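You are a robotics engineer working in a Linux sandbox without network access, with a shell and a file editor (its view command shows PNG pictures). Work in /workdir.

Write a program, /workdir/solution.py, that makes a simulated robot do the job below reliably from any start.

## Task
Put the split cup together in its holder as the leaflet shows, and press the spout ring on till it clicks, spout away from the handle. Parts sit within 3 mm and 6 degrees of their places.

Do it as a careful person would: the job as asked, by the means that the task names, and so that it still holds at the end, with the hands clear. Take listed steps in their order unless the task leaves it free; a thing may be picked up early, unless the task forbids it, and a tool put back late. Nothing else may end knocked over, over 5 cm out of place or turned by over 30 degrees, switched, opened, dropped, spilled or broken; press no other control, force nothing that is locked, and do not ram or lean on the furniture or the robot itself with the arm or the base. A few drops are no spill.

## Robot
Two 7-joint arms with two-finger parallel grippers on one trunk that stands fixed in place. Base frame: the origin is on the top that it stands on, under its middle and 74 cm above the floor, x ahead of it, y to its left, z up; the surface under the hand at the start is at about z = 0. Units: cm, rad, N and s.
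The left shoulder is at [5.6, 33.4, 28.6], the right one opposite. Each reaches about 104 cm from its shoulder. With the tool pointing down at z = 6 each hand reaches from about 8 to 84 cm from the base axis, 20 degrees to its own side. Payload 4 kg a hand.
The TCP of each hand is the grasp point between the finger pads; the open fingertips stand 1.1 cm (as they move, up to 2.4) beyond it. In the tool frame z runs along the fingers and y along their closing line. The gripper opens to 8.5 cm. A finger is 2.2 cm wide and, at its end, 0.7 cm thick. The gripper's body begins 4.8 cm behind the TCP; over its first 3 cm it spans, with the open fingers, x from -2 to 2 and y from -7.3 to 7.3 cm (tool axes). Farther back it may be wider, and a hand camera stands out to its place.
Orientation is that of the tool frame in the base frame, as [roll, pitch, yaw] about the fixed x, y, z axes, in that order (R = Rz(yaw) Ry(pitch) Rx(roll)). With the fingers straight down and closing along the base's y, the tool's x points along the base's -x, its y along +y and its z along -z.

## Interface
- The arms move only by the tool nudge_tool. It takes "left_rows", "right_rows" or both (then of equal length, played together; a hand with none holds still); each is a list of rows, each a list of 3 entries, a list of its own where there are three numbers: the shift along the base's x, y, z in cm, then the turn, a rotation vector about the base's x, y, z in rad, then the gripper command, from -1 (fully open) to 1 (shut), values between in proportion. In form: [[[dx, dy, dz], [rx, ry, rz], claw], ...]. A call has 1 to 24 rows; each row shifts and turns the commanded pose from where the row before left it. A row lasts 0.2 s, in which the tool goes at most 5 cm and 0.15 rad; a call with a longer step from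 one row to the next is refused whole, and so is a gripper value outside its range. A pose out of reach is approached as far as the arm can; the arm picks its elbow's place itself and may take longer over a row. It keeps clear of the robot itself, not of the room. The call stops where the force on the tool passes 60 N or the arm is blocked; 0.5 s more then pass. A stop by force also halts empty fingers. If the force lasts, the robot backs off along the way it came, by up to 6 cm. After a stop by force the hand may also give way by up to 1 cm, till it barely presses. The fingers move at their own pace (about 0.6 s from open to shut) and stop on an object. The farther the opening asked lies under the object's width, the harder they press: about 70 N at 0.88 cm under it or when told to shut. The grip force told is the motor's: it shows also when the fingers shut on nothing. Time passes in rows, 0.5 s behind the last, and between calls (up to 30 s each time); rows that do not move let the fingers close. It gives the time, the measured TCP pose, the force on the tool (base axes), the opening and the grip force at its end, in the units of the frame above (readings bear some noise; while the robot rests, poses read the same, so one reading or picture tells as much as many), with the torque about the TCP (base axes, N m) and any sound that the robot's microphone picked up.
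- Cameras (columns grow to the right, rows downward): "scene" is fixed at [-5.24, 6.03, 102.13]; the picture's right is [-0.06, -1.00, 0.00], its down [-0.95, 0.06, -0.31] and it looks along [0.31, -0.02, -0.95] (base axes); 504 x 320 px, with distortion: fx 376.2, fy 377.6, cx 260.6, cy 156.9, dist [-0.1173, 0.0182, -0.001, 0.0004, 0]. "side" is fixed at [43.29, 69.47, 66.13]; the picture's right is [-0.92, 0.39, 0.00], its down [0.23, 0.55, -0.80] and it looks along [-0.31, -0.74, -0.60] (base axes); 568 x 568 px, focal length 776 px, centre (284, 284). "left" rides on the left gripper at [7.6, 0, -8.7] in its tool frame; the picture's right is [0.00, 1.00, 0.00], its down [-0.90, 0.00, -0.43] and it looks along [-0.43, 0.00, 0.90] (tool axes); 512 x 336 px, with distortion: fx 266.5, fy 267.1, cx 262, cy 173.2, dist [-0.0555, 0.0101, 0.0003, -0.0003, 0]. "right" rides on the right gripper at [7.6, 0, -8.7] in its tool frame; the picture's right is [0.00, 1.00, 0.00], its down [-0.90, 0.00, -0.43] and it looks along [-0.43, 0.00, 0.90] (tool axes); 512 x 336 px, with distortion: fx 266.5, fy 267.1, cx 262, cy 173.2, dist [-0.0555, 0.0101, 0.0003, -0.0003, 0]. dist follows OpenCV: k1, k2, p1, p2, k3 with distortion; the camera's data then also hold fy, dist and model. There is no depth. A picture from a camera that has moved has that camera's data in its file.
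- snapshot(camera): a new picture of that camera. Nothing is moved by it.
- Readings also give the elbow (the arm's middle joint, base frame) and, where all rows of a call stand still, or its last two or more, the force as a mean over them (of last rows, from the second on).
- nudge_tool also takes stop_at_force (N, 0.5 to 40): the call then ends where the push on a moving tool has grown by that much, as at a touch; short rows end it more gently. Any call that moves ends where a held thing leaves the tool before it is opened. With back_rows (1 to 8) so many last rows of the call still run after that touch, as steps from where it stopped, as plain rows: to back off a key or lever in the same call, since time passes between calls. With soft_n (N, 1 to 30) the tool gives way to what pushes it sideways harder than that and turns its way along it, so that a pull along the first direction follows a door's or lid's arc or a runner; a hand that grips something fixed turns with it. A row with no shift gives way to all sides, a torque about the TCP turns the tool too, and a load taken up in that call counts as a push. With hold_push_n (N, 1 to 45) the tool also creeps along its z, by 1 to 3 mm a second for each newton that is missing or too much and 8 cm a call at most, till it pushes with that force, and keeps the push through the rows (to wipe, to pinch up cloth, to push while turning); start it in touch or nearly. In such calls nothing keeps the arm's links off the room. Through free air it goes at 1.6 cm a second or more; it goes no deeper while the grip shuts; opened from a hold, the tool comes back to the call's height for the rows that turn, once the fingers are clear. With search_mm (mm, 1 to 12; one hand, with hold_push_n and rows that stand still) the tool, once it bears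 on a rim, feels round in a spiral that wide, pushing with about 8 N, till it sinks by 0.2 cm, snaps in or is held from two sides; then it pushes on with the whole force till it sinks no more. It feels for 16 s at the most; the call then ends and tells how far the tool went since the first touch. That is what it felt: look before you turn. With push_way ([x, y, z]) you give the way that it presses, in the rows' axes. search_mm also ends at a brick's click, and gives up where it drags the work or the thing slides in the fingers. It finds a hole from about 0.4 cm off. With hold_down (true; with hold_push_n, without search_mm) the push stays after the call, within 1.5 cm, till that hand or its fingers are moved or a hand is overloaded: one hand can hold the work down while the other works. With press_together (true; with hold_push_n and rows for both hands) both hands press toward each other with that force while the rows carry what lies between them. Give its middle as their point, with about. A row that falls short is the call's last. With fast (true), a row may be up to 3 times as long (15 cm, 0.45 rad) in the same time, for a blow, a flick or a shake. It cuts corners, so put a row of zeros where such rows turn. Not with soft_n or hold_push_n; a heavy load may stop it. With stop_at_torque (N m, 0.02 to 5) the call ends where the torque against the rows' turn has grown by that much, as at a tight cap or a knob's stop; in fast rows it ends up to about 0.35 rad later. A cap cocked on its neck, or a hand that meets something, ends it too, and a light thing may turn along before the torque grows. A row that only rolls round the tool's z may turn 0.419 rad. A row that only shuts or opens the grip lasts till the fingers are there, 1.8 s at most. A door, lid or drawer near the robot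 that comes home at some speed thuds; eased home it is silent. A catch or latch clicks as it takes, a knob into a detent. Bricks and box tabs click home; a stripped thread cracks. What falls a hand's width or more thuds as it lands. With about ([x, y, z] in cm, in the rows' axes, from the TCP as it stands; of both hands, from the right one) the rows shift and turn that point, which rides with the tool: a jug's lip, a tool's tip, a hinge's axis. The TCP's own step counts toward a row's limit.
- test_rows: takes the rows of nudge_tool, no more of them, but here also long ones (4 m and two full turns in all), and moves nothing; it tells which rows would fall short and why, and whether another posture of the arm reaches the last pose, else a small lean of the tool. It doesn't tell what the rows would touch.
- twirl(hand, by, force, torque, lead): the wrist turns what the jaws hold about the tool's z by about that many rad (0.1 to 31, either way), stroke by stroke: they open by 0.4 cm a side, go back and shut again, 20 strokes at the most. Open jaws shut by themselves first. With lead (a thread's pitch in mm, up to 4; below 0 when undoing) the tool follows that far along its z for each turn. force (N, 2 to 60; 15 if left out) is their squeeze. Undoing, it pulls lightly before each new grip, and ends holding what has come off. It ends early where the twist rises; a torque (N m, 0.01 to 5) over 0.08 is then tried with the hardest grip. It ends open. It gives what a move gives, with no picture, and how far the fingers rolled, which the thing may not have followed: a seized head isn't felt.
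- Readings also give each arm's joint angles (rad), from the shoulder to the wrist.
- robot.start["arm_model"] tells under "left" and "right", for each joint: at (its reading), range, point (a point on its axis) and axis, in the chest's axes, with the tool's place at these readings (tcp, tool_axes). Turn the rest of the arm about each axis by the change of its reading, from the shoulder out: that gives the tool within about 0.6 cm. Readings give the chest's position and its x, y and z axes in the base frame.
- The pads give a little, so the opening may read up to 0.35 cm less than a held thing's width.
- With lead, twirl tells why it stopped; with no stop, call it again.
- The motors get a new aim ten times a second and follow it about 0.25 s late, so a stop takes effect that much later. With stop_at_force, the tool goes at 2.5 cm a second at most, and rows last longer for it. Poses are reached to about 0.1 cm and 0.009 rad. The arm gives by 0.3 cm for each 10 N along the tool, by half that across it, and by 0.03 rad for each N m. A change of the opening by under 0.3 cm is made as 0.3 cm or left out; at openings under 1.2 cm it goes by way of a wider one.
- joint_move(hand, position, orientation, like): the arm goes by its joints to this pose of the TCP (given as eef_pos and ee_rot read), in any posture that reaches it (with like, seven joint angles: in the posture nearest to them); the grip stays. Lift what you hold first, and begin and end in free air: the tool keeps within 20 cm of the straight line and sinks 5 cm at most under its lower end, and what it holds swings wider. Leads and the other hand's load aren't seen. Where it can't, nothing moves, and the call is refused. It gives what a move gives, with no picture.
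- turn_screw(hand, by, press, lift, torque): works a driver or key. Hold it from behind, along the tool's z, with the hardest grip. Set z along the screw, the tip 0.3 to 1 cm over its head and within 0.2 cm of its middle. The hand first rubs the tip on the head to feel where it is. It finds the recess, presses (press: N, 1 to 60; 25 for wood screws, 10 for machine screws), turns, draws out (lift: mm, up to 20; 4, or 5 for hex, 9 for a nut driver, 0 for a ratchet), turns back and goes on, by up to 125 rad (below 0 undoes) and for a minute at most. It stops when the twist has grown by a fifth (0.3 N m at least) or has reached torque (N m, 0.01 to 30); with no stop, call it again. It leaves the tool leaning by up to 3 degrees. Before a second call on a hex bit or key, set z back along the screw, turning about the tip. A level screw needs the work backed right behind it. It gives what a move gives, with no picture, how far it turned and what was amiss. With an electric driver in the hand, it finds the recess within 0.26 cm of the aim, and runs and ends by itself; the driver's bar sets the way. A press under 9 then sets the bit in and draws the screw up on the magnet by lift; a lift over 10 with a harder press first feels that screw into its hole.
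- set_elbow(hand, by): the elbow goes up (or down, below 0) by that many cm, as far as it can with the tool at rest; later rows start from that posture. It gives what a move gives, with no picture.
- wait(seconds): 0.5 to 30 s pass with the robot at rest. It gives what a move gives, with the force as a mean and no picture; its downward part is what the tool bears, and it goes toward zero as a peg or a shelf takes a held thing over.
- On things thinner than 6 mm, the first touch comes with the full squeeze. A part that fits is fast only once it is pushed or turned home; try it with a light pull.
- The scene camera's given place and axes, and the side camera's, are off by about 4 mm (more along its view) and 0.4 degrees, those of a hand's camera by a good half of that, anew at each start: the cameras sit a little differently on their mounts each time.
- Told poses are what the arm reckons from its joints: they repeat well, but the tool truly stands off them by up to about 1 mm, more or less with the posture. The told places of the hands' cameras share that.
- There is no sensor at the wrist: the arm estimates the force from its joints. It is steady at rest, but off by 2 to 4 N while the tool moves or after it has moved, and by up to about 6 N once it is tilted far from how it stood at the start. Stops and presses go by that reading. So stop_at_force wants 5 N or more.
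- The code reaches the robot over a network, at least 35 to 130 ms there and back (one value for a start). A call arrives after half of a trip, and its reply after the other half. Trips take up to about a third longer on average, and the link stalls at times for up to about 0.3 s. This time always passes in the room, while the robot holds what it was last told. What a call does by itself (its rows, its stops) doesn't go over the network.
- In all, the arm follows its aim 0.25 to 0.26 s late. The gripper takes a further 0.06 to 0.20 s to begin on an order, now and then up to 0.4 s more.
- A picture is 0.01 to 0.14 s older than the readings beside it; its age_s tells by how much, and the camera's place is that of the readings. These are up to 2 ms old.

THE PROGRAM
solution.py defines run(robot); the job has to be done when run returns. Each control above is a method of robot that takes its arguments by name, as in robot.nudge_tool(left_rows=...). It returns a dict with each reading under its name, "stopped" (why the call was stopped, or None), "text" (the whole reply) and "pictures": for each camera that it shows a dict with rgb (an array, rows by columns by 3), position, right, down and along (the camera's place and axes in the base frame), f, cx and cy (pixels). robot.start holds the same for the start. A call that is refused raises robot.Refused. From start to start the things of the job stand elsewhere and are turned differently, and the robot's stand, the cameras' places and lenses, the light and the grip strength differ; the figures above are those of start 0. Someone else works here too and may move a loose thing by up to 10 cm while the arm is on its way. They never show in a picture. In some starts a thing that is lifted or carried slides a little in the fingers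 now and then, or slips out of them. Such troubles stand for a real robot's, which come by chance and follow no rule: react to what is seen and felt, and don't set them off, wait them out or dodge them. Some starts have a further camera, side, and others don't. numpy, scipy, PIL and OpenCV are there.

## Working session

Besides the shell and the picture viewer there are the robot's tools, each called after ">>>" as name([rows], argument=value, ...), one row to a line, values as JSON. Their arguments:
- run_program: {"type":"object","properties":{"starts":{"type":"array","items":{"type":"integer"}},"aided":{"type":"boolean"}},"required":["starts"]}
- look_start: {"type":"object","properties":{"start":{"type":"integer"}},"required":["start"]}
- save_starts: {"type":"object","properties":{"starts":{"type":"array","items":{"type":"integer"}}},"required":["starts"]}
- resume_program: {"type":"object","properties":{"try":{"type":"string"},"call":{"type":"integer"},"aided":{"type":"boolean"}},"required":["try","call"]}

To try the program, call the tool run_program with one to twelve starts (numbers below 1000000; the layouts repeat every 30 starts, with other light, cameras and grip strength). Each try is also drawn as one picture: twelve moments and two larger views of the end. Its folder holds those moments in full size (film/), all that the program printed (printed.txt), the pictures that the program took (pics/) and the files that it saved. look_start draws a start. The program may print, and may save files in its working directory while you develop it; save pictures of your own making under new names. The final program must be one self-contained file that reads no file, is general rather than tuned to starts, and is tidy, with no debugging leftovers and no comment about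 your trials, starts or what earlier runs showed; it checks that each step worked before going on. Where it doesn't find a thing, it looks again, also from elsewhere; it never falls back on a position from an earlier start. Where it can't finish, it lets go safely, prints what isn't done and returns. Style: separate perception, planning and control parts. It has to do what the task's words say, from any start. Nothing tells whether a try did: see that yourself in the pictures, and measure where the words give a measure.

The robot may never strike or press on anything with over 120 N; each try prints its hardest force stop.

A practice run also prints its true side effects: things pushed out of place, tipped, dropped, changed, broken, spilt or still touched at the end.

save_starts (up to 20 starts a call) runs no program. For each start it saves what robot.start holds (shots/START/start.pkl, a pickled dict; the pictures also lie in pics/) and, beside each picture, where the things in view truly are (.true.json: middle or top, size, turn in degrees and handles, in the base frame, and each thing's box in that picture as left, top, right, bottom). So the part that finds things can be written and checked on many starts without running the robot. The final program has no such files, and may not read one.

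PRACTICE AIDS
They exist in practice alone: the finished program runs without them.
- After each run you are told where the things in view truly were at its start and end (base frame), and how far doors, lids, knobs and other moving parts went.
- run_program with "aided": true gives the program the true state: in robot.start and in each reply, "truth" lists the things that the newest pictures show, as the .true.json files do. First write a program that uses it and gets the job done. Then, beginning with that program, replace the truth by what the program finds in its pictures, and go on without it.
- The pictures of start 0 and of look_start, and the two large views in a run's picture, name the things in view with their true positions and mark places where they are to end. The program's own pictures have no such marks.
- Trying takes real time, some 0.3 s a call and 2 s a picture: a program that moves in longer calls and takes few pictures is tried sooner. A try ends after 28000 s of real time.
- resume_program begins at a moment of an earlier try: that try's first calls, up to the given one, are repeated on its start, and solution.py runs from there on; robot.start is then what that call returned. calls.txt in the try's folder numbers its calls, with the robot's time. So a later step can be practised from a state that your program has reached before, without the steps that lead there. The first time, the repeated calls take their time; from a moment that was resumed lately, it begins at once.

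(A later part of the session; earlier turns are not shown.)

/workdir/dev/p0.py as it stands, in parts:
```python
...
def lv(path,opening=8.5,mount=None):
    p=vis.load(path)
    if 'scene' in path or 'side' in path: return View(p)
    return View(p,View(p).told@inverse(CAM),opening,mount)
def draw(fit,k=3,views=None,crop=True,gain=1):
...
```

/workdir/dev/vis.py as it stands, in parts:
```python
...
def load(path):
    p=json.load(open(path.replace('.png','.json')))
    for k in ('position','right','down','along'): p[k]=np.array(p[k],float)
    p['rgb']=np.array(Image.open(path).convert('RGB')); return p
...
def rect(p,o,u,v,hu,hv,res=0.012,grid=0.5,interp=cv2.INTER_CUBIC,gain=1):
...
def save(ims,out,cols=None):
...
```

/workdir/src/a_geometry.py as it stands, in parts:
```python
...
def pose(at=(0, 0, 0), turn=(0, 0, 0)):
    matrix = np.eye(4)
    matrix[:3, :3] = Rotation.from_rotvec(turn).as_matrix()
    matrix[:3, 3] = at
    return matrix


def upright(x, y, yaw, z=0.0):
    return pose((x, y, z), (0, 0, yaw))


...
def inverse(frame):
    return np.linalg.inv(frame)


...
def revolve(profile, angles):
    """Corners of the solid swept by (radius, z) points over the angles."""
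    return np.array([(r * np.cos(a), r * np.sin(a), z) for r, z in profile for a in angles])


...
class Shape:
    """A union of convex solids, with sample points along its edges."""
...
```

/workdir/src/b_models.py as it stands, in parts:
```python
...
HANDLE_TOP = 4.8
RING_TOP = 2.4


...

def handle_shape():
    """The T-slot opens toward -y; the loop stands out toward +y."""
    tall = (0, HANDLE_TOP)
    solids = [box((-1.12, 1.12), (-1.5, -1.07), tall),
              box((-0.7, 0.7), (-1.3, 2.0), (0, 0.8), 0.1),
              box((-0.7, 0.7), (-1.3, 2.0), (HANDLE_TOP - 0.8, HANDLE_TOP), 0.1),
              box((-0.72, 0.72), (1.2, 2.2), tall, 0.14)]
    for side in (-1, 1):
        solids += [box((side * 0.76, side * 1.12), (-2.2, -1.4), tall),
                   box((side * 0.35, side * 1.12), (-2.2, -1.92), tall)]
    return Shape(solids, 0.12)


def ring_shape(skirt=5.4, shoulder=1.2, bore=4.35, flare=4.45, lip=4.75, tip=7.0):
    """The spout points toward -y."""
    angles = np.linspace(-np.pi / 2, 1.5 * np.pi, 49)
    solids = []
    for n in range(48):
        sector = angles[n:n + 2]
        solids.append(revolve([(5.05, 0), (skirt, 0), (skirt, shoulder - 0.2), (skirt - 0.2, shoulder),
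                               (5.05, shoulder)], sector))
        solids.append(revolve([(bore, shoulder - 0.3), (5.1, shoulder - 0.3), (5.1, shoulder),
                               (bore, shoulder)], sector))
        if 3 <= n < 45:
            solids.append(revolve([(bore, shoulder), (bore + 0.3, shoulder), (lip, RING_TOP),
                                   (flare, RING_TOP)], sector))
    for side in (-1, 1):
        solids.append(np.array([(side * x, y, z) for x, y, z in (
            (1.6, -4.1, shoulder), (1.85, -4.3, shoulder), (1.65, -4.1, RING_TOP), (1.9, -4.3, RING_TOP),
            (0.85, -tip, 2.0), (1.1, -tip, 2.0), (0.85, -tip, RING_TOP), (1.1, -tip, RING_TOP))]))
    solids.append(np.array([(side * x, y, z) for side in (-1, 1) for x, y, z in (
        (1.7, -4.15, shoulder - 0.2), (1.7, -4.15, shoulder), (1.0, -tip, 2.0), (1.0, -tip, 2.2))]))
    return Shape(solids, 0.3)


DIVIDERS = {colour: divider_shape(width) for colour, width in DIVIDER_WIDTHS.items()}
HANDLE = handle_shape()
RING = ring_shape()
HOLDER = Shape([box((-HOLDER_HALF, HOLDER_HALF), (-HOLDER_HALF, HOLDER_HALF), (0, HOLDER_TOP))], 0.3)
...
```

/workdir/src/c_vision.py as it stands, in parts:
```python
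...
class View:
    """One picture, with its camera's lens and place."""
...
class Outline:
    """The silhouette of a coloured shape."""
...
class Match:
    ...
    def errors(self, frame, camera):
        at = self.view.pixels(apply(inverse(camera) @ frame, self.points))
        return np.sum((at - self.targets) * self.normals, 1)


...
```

View /workdir/v/a.png

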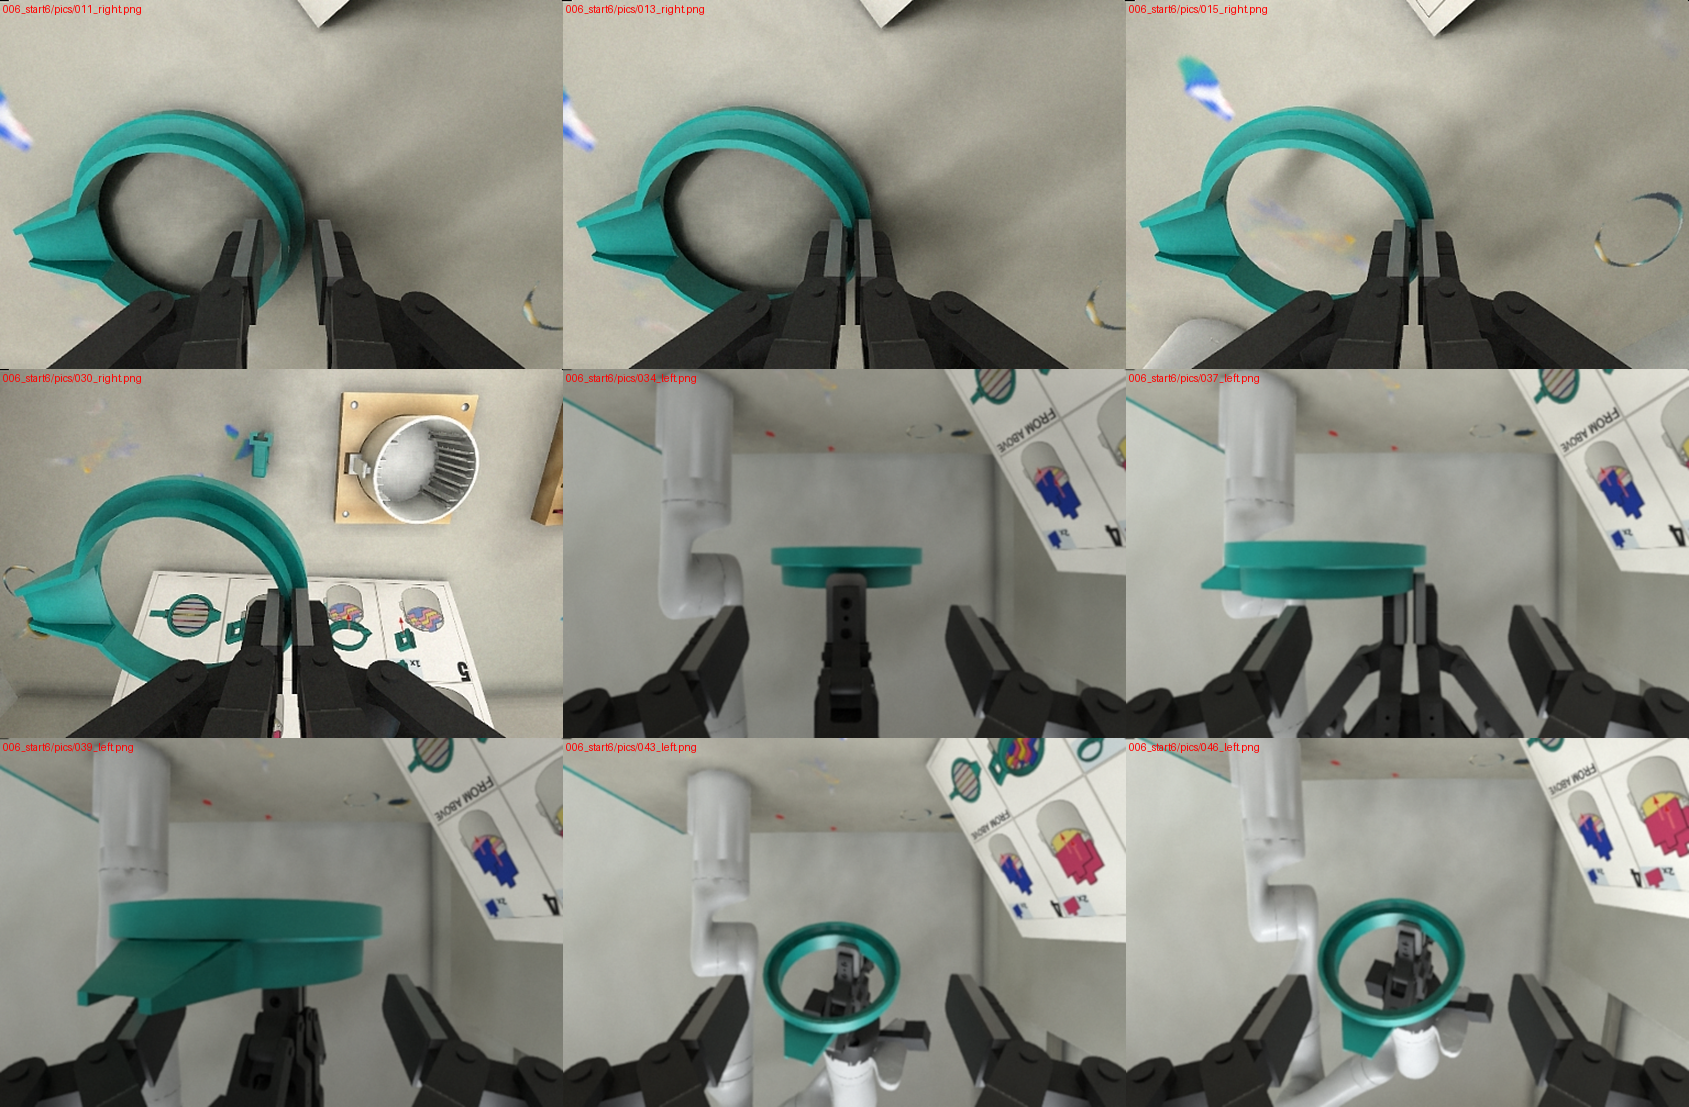

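```bash
cd /workdir; python3 - <<'E'
s=open('src/b_models.py').read()
a=s.index('def handle_shape'); b=s.index('DIVIDERS = {')
s=s[:a]+'''def handle_shape():
    """The T-slot opens toward -y; the loop stands out toward +y."""
    tall = (0, HANDLE_TOP)
    solids = [box((-1.1, 1.1), (-1.5, -1.1), tall),
              box((-0.68, 0.68), (-1.3, 2.0), (0, 0.8), 0.1),
              box((-0.68, 0.68), (-1.3, 2.0), (HANDLE_TOP - 0.8, HANDLE_TOP), 0.1),
              box((-0.7, 0.7), (1.08, 2.19), tall, 0.14)]
    for side in (-1, 1):
        solids += [box((side * 0.76, side * 1.1), (-2.19, -1.4), tall),
                   box((side * 0.35, side * 1.1), (-2.19, -1.92), tall)]
    return Shape(solids, 0.12)


def ring_shape(q=dict()):
    """The spout points toward -y."""
    g = dict(skirt=5.37, sh=1.0, top=2.3, bore=4.3, bz=0.8, flare=4.35, lip=4.62, neck=4.55, tip=6.95, tw=1.05, tz=1.9, rw=1.85,
             ry=4.2, fy=4.12, fz=1.1, ttop=2.3, fl=2.15, sb=0.0, rz=1.0)
    g.update(q)
    ring_shape.g = dict(g)
    globals().update({'_' + k: v for k, v in g.items()})
    angles = np.linspace(-np.pi / 2, 1.5 * np.pi, 49)
    solids = []
    for n in range(48):
        sector = angles[n:n + 2]
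        solids.append(revolve([(5.1, _sb), (_skirt, _sb), (_skirt, _sh), (5.1, _sh)], sector))
        solids.append(revolve([(_bore, _bz), (5.1, _bz), (5.1, _sh + 0.1), (_bore, _sh + 0.1)], sector))
        if 3 <= n < 45:
            solids.append(revolve([(_bore, _sh), (_neck, _sh), (_lip, _top), (_flare, _top)], sector))
    for side in (-1, 1):
        solids.append(np.array([(side * x, y, z) for x, y, z in (
            (_rw - 0.25, -_ry + 0.15, _rz), (_rw, -_ry, _rz), (_rw - 0.25, -_ry + 0.15, _top), (_rw, -_ry, _top),
            (_tw - 0.25, -_tip, _tz), (_tw, -_tip, _tz), (_tw - 0.25, -_tip, _ttop), (_tw, -_tip, _ttop))]))
    solids.append(np.array([(side * x, y, z) for side in (-1, 1) for x, y, z in (
        (1.7, -_fy, _fz - 0.2), (1.7, -_fy, _fz), (0.9, -_tip, _tz), (0.9, -_tip, _fl))]))
    return Shape(solids, 0.3)


'''+s[b:]
open('src/b_models.py','w').write(s)
E
cat > dev/t3.py <<'E'
from p0 import *
M6=pose([0.035,-0.007,0.424],np.radians([-0.215,-0.032,-0.123])); M6L=pose([0.2,0.05,-0.38],np.radians([0.1,-0.05,0.3]))
M0=pose([0.129,0.125,-0.293],np.radians([0.042,-0.105,0.028]))
P='../runs/005_start6/pics/'; Q='../runs/006_start6/pics/'; P0='../runs/004_start0/pics/'
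def ringpose(x,y,deg):
    a=np.radians(deg); return upright(x-0.8*np.sin(a),y+0.8*np.cos(a),a)
T6=ringpose(29.2,-28.6,-133); T0=ringpose(22.5,-22.2,-128)
sets=[]
for n in (21,32,38,40,43,45,47): sets.append((lv(P+f'{n:03d}_right.png',mount=M6),T6,0))
sets.append((lv(Q+'011_right.png',2.16,M6),T6,0)); sets.append((lv(Q+'013_right.png',0.45,M6),T6,0))
v=lv(Q+'013_right.png',0.45,M6); H=inverse(v.tool)@T6
for n in (15,30):
    v=lv(Q+f'{n:03d}_right.png',0.45,M6); sets.append((v,v.tool@H,1))
D=np.diag([-1.,1,-1,1])
for n,yaw in ((34,0),(37,-np.pi/2),(39,-np.pi*.9)):
    sets.append((lv(Q+f'{n:03d}_left.png',8.5,M6L),upright(27.92,-8,yaw,28.12)@D@H,2))
for n in (3,5,17,20): sets.append((lv(P0+f'{n:03d}_right.png',mount=M0),T0,0))
def fitall(q,sets,reaches):
    sh=ring_shape(q); out=[]; fits=[]
    for v,T,k in sets:
        sp=[[.3,.3,.03,1e-3,1e-3,.05],[.3,.3,.1,.02,.02,.05],[.5,.5,.5,.03,.03,.05]][k]
        f=Fit([(Outline(sh,'teal'),v)],lambda x:[(T@pose(x[:3],x[3:]),v.camera)],sp,reaches); fits.append(f)
        out.append((v,f.places[0][0],k))
    return out,fits
q={}; ring_shape(q); q=dict(ring_shape.g)
for it in range(4):
    sets2,fits=fitall(q,sets,(12,8,5,4,3))
    print([round(float(f.support[0]),2) for f in fits],flush=True)
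    if it==3: break
    # Jacobian of shape parameters by nearest-sample transport
    from scipy.spatial import cKDTree
    base=ring_shape(q); keys=list(q); Js=[]
    for k in keys:
        s2=ring_shape({**q,k:q[k]+0.004}); tr=cKDTree(np.c_[s2.points,0.05*(s2.normals_a+s2.normals_b)]); t0=cKDTree(base.points); col=[]
        for f in fits:
            m=f.matches[0]; e=m.errors(*f.places[0]); Pn=m.points.copy(); i=t0.query(Pn)[1]
            d,j=tr.query(np.c_[Pn,0.05*(base.normals_a+base.normals_b)[i]]); m.points=np.where((d<0.012)[:,None],s2.points[j],Pn)
            col.append((m.errors(*f.places[0])-e)/0.004); m.points=Pn
        Js.append(col)
    A=np.eye(len(keys))*100; b=np.zeros(len(keys))
    for i,(f,(v,T,k)) in enumerate(zip(fits,sets)):
        m=f.matches[0]; T1,C=f.places[0]; e=m.errors(T1,C); w=1/(1+(e/1.5)**2)**2
        sp=np.array([[.3,.3,.03,1e-3,1e-3,.05],[.3,.3,.1,.02,.02,.05],[.5,.5,.5,.03,.03,.05]][k])
        Jp=np.column_stack([(m.errors(T1@pose(d[:3],d[3:]),C)-e)/1e-4 for d in np.eye(6)*1e-4]); Jq=np.column_stack([c[i] for c in Js])
        App=Jp.T@(Jp*w[:,None])+np.diag(sp**-2); Apq=Jp.T@(Jq*w[:,None])
        A+=Jq.T@(Jq*w[:,None])-Apq.T@np.linalg.solve(App,Apq); b+=Jq.T@(w*e)
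    d=-np.linalg.solve(A,b); q={k:round(float(q[k]+x),3) for k,x in zip(keys,d)}; print(q)
print([f.x.round(2) for f in fits[7:14]])
vis.save([draw(f,2)[0] for f in [fits[i] for i in (2,4,8,9,12,13)]],'../v/b.png',3)
E
cd dev; time python3 t3.py
```

```text
[0.87, 0.93, 0.9, 0.84, 0.81, 0.96, 0.91, 0.64, 0.64, 0.75, 0.81, 0.85, 0.81, 0.6, 0.86, 0.85, 0.83, 0.81]
{'skirt': 5.335, 'sh': 1.029, 'top': 2.39, 'bore': 4.303, 'bz': 0.771, 'flare': 4.302, 'lip': 4.591, 'neck': 4.596, 'tip': 6.98, 'tw': 1.009, 'tz': 2.033, 'rw': 1.871, 'ry': 4.23, 'fy': 4.125, 'fz': 1.168, 'ttop': 2.392, 'fl': 2.126, 'sb': 0.036, 'rz': 0.878}
[0.94, 0.97, 0.91, 0.88, 0.86, 0.98, 0.93, 0.8, 0.8, 0.83, 0.89, 0.93, 0.95, 0.8, 0.91, 0.89, 0.84, 0.86]
{'skirt': 5.28, 'sh': 1.196, 'top': 2.558, 'bore': 4.266, 'bz': 0.95, 'flare': 4.249, 'lip': 4.559, 'neck': 4.586, 'tip': 6.933, 'tw': 0.987, 'tz': 2.235, 'rw': 1.841, 'ry': 4.265, 'fy': 4.089, 'fz': 1.351, 'ttop': 2.55, 'fl': 2.258, 'sb': 0.205, 'rz': 0.786}
[0.96, 0.97, 0.93, 0.9, 0.86, 0.98, 0.94, 0.8, 0.78, 0.85, 0.9, 0.91, 0.98, 0.94, 0.9, 0.87, 0.83, 0.87]
{'skirt': 5.229, 'sh': 1.356, 'top': 2.707, 'bore': 4.227, 'bz': 1.118, 'flare': 4.203, 'lip': 4.524, 'neck': 4.55, 'tip': 6.865, 'tw': 0.978, 'tz': 2.41, 'rw': 1.829, 'ry': 4.214, 'fy': 4.05, 'fz': 1.517, 'ttop': 2.702, 'fl': 2.403, 'sb': 0.374, 'rz': 0.818}
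[0.96, 0.97, 0.93, 0.9, 0.86, 0.98, 0.94, 0.8, 0.78, 0.84, 0.92, 0.9, 0.99, 0.97, 0.91, 0.89, 0.83, 0.86]
[array([-0.04,  0.08, -0.05,  0.  , -0.  ,  0.  ]), array([-0.2 ,  0.24, -0.05,  0.  , -0.  , -0.03]), array([-0.19,  0.21, -0.09,  0.  , -0.  , -0.02]), array([-0.18,  0.22, -0.1 ,  0.  , -0.  , -0.03]), array([-0.05,  0.39, -0.22,  0.01, -0.  , -0.  ]), array([-0.39,  0.18, -0.2 ,  0.01,  0.  ,  0.01]), array([-0.16, -0.14, -0.2 , -0.01,  0.  , -0.02])]
real	0m47.403s
user	0m43.254s
sys	0m2.492s
```

View /workdir/v/b.png

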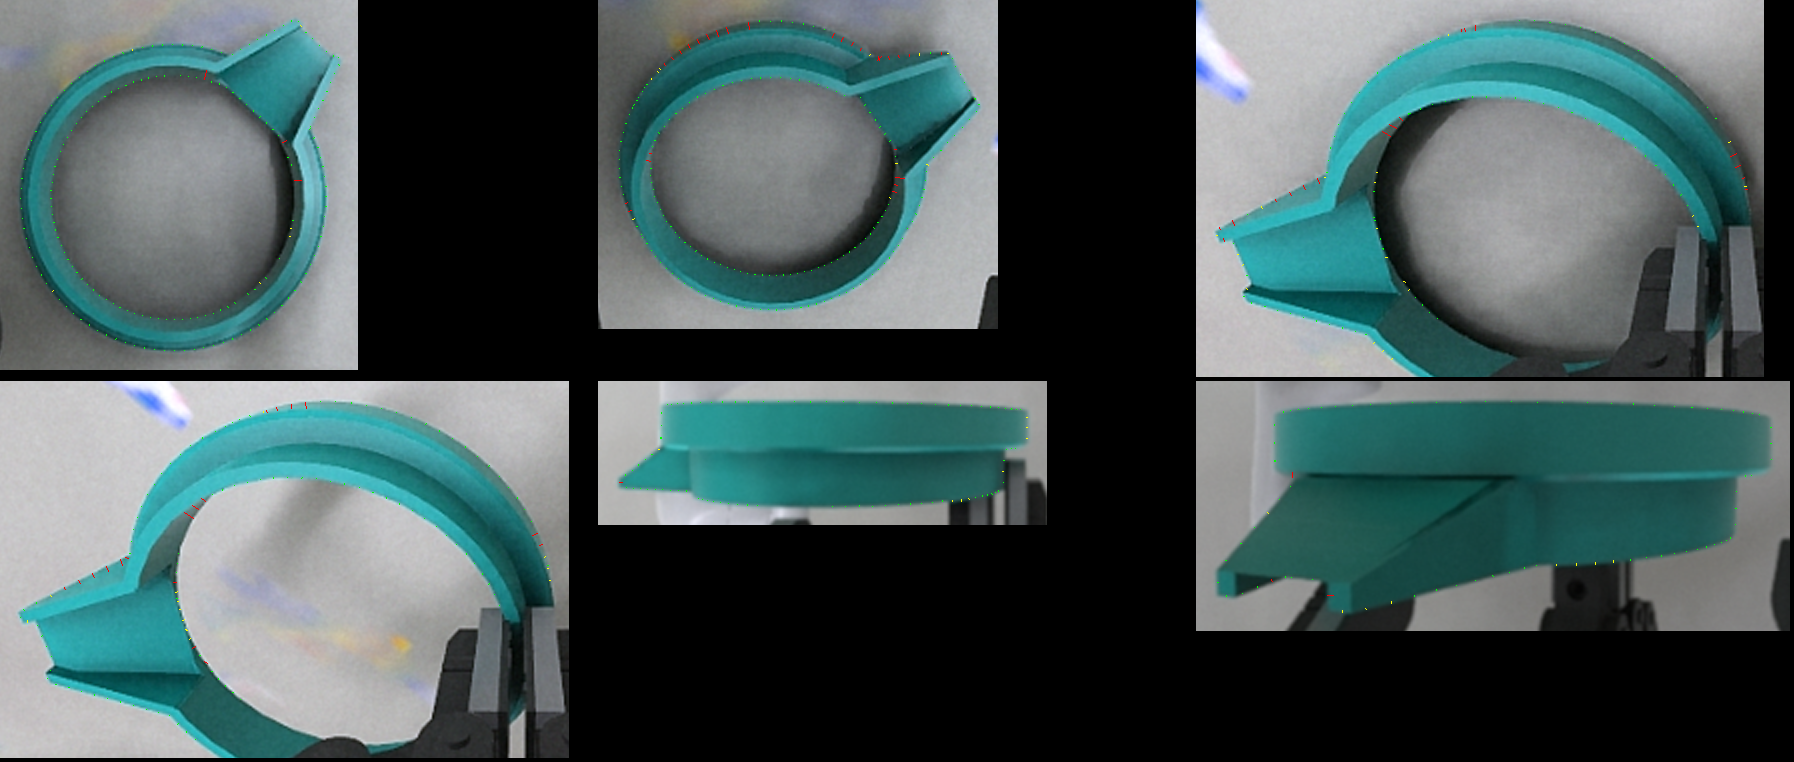

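```bash
cd /workdir; python3 - <<'E'
s=open('src/b_models.py').read()
a=s.index('def ring_shape'); b=s.index('DIVIDERS = {')
s=s[:a]+'''def ring_shape():
    """A skirt, a deck and a collar; the spout points toward -y through a gap in the collar."""
    inner, outer = COLLAR
    angles = np.linspace(-np.pi / 2, 1.5 * np.pi, 49)
    solids = []
    for n in range(48):
        sector = angles[n:n + 2]
        solids.append(revolve([(5.1, 0), (5.36, 0), (5.36, RING_DECK), (5.1, RING_DECK)], sector))
        solids.append(revolve([(r, z) for r in (inner, 5.15) for z in (RING_SKIRT, RING_DECK)], sector))
        if 3 <= n < 45:
            solids.append(revolve([(r, z) for r in COLLAR for z in (RING_SKIRT, RING_TOP)], sector))
    wall = [(1.62, -4.0, 1.0), (1.87, -4.25, 1.0), (1.62, -4.0, RING_TOP), (1.87, -4.25, RING_TOP),
            (0.75, -7.0, 2.0), (1.0, -7.0, 2.0), (0.75, -7.0, RING_TOP), (1.0, -7.0, RING_TOP)]
    floor = [(1.7, -4.14, 0.9), (1.7, -4.14, 1.15), (0.9, -7.0, 2.0), (0.9, -7.0, 2.1)]
    mirror = np.array([-1, 1, 1])
    return Shape(solids + [np.array(wall), wall * mirror, np.vstack([floor, floor * mirror])], 0.3)


'''+s[b:]
s=s.replace("RING_TOP = 2.4\n","RING_SKIRT, RING_DECK, RING_TOP, COLLAR = 0.76, 1.0, 2.39, (4.32, 4.63)\n")
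open('src/b_models.py','w').write(s)
E
cd dev; cat > t4.py <<'E'
from p0 import *
M6=pose([0.035,-0.007,0.424],np.radians([-0.215,-0.032,-0.123]))
P='../runs/005_start6/pics/'
def cp(n,M=M6):
    p=vis.load(P+f'{n:03d}_right.png'); c=View(p).told@M
    p['position']=c[:3,3]; p['right'],p['down'],p['along']=c[:3,:3].T; return p
c=np.array([24.97,4.93,0]); X,Y,Z=np.eye(3)
ims=[vis.rect(cp(28),c+[0,-5.73,5],X,Z,2,4,0.016)]
ims+=[vis.rect(cp(n),c+[sx*0.7,-5,5],Y,Z,2,4,0.016) for n,sx in((32,-1),)]
ims+=[np.vstack([vis.rect(cp(n),c+[0,-5,z],X,Y,2,2,0.016) for z in (7.6,2.8)]) for n in (21,10,12,28)]
vis.save(ims,'../v/a.png')
E
python3 t4.py
cat > t5.py <<'E'
from p0 import *
# mast from side cameras, leaflet template from hand cameras
ims=[]
for s in (0,2,3,6,21,27):
    p=vis.load(f'../shots/{s}/pics/000_side.png'); ims.append(vis.rect(p,[-2,0,14],[1,0,0],[0,0,1],14,16,0.09,grid=2,gain=1.6)); print(p['position'])
vis.save(ims,'../v/b.png',6)
E
python3 t5.py
```

```text
[43.29 69.47 66.13]
[-25.72 -47.38  74.82]
[ 46.06 -72.38  66.06]
[11.16 81.91 75.46]
[-18.68  85.56  45.49]
[28.9  85.67 63.28]
```

View /workdir/v/a.png

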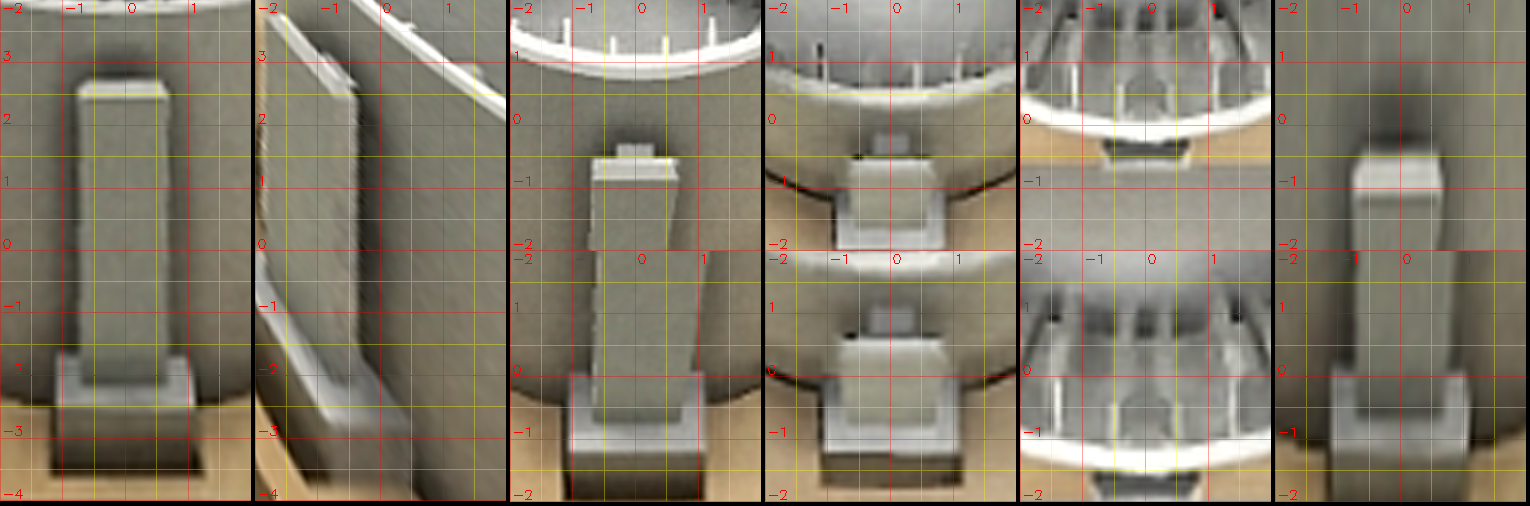

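```bash
cd /workdir; ls; ls src dev runs; wc -l src/* dev/*; cat src/a_geometry.py
```

```text
dev
pics
runs
shots
solution.py
src
start0
v
dev:
cs.py
e1.py
e2.py
e3.py
lib0.py
mont.py
p0.py
t1.py
t2.py
t3.py
t4.py
t5.py
truth_.py
vis.py

runs:
003_start2
004_start0
005_start6
006_start6

src:
a_geometry.py
b_models.py
c_vision.py
  139 src/a_geometry.py
   83 src/b_models.py
  216 src/c_vision.py
   19 dev/cs.py
   23 dev/e1.py
   36 dev/e2.py
   26 dev/e3.py
   41 dev/lib0.py
   13 dev/mont.py
   25 dev/p0.py
   23 dev/t1.py
   44 dev/t2.py
   49 dev/t3.py
   11 dev/t4.py
    6 dev/t5.py
    9 dev/truth_.py
   40 dev/vis.py
  803 total
"""Assemble the split cup: five dividers, the handle, then the spout ring.

Units are cm, rad and N. Poses are 4 x 4 matrices in the base frame, unless named otherwise.
The file has five parts: geometry, perception, planning, control and the job itself.
"""
import cv2
import numpy as np
from scipy.spatial import ConvexHull
from scipy.spatial.transform import Rotation

# =====================================================================================
# Geometry
# =====================================================================================

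UP = np.array([0.0, 0.0, 1.0])


def pose(at=(0, 0, 0), turn=(0, 0, 0)):
    matrix = np.eye(4)
    matrix[:3, :3] = Rotation.from_rotvec(turn).as_matrix()
    matrix[:3, 3] = at
    return matrix


def upright(x, y, yaw, z=0.0):
    return pose((x, y, z), (0, 0, yaw))


def shifted(frame, by):
    return pose(by) @ frame


def apply(frame, points):
    return np.asarray(points, float) @ frame[:3, :3].T + frame[:3, 3]


def inverse(frame):
    return np.linalg.inv(frame)


def yaw_of(frame):
    return np.arctan2(frame[1, 0], frame[0, 0])


def wrap(angle):
    return (angle + np.pi) % (2 * np.pi) - np.pi


def unit(vectors):
    return vectors / (np.linalg.norm(vectors, axis=-1, keepdims=True) + 1e-12)


def turn_between(a, b):
    """Rotation vector, in the outer frame, that takes pose a's axes to pose b's."""
    return Rotation.from_matrix(b[:3, :3] @ a[:3, :3].T).as_rotvec()


def gap_between(a, b):
    """Distance and angle between two poses."""
    return np.linalg.norm(a[:3, 3] - b[:3, 3]), np.linalg.norm(turn_between(a, b))


def box(xs, ys, zs, bevel=0.0):
    """Corners of a box, with all edges bevelled if asked."""
    corners = np.array([(x, y, z) for x in xs for y in ys for z in zs], float)
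    if not bevel:
        return corners
    inward = np.sign(corners.mean(0) - corners) * bevel
    return np.vstack([corners + inward * (1 - axis) for axis in np.eye(3)])


def revolve(profile, angles):
    """Corners of the solid swept by (radius, z) points over the angles."""
    return np.array([(r * np.cos(a), r * np.sin(a), z) for r, z in profile for a in angles])


def cylinder(radius, zs, sides=24):
    return revolve([(radius, z) for z in zs], np.arange(sides) * 2 * np.pi / sides)


class Shape:
    """A union of convex solids, with sample points along its edges."""

    def __init__(self, solids, spacing=0.25):
        self.corners = np.vstack(solids)
        faces, samples = [], []
        for solid in solids:
            hull = ConvexHull(solid)
            faces.append(np.unique(hull.equations.round(6), axis=0))
            samples += self._edge_samples(hull, spacing)
        self.planes = np.tile([0.0, 0.0, 0.0, -1e3], (len(faces), max(map(len, faces)), 1))
        for padded, planes in zip(self.planes, faces):
            padded[:len(planes)] = planes
        samples = np.array(samples)
        beside = samples[:, 0] + 0.01 * unit(samples[:, 2] + samples[:, 3])
        samples = samples[self.distance(beside) > 1e-3]
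        self.points, self.tangents, self.normals_a, self.normals_b = samples.transpose(1, 0, 2)

    @staticmethod
    def _edge_samples(hull, spacing):
        samples = []
        for i, neighbours in enumerate(hull.neighbors):
            for k, j in enumerate(neighbours):
                first, second = hull.equations[i, :3], hull.equations[j, :3]
                if j < i or first @ second > 0.9999:
                    continue
                a, b = hull.points[np.delete(hull.simplices[i], k)]
                count = int(np.linalg.norm(b - a) / spacing + 0.3)
                samples += [(a + (b - a) * (n + 0.5) / count, unit(b - a), first, second)
                            for n in range(count)]
        return samples

    def distance(self, points):
        """Signed distance of points from the shape; too small rather than too large."""
        heights = self.planes[..., :3] @ np.transpose(points) + self.planes[..., 3:]
        return heights.max(1).min(0)

    def first_hit(self, eye, points, margin=0.0):
        """Where rays from the eye through the points enter the shape (1 is at the point)."""
        start = (self.planes[..., :3] @ eye + self.planes[..., 3] - margin)[..., None]
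        slope = self.planes[..., :3] @ (points - eye).T
        slope[np.abs(slope) < 1e-9] = 1e-9
        crossing = -start / slope
        enter = np.where(slope < 0, crossing, 0).max(1)
        leave = np.where(slope > 0, crossing, np.inf).min(1)
        return np.where(enter < leave, enter, np.inf).min(0)

    def outline(self, eye, pixel_angle):
        """Points of the silhouette seen from the eye, and the way out of the shape at each."""
        sight = eye - self.points
        on = (np.sum(sight * self.normals_a, 1) > 0) != (np.sum(sight * self.normals_b, 1) > 0)
        points, sight = self.points[on], sight[on]
        out = unit(np.cross(sight, self.tangents[on]))
        out *= np.sign(np.sum(out * (self.normals_a + self.normals_b)[on], 1))[:, None]
        pixel = out * np.linalg.norm(sight, axis=1)[:, None] * pixel_angle
        free = np.abs(np.sum(unit(sight) * self.tangents[on], 1)) < 0.97
        for pixels in (0.15, 2.5):
            free[free] = np.isinf(self.first_hit(eye, (points + pixels * pixel)[free]))
        return points[free], self.tangents[on][free], out[free]
```

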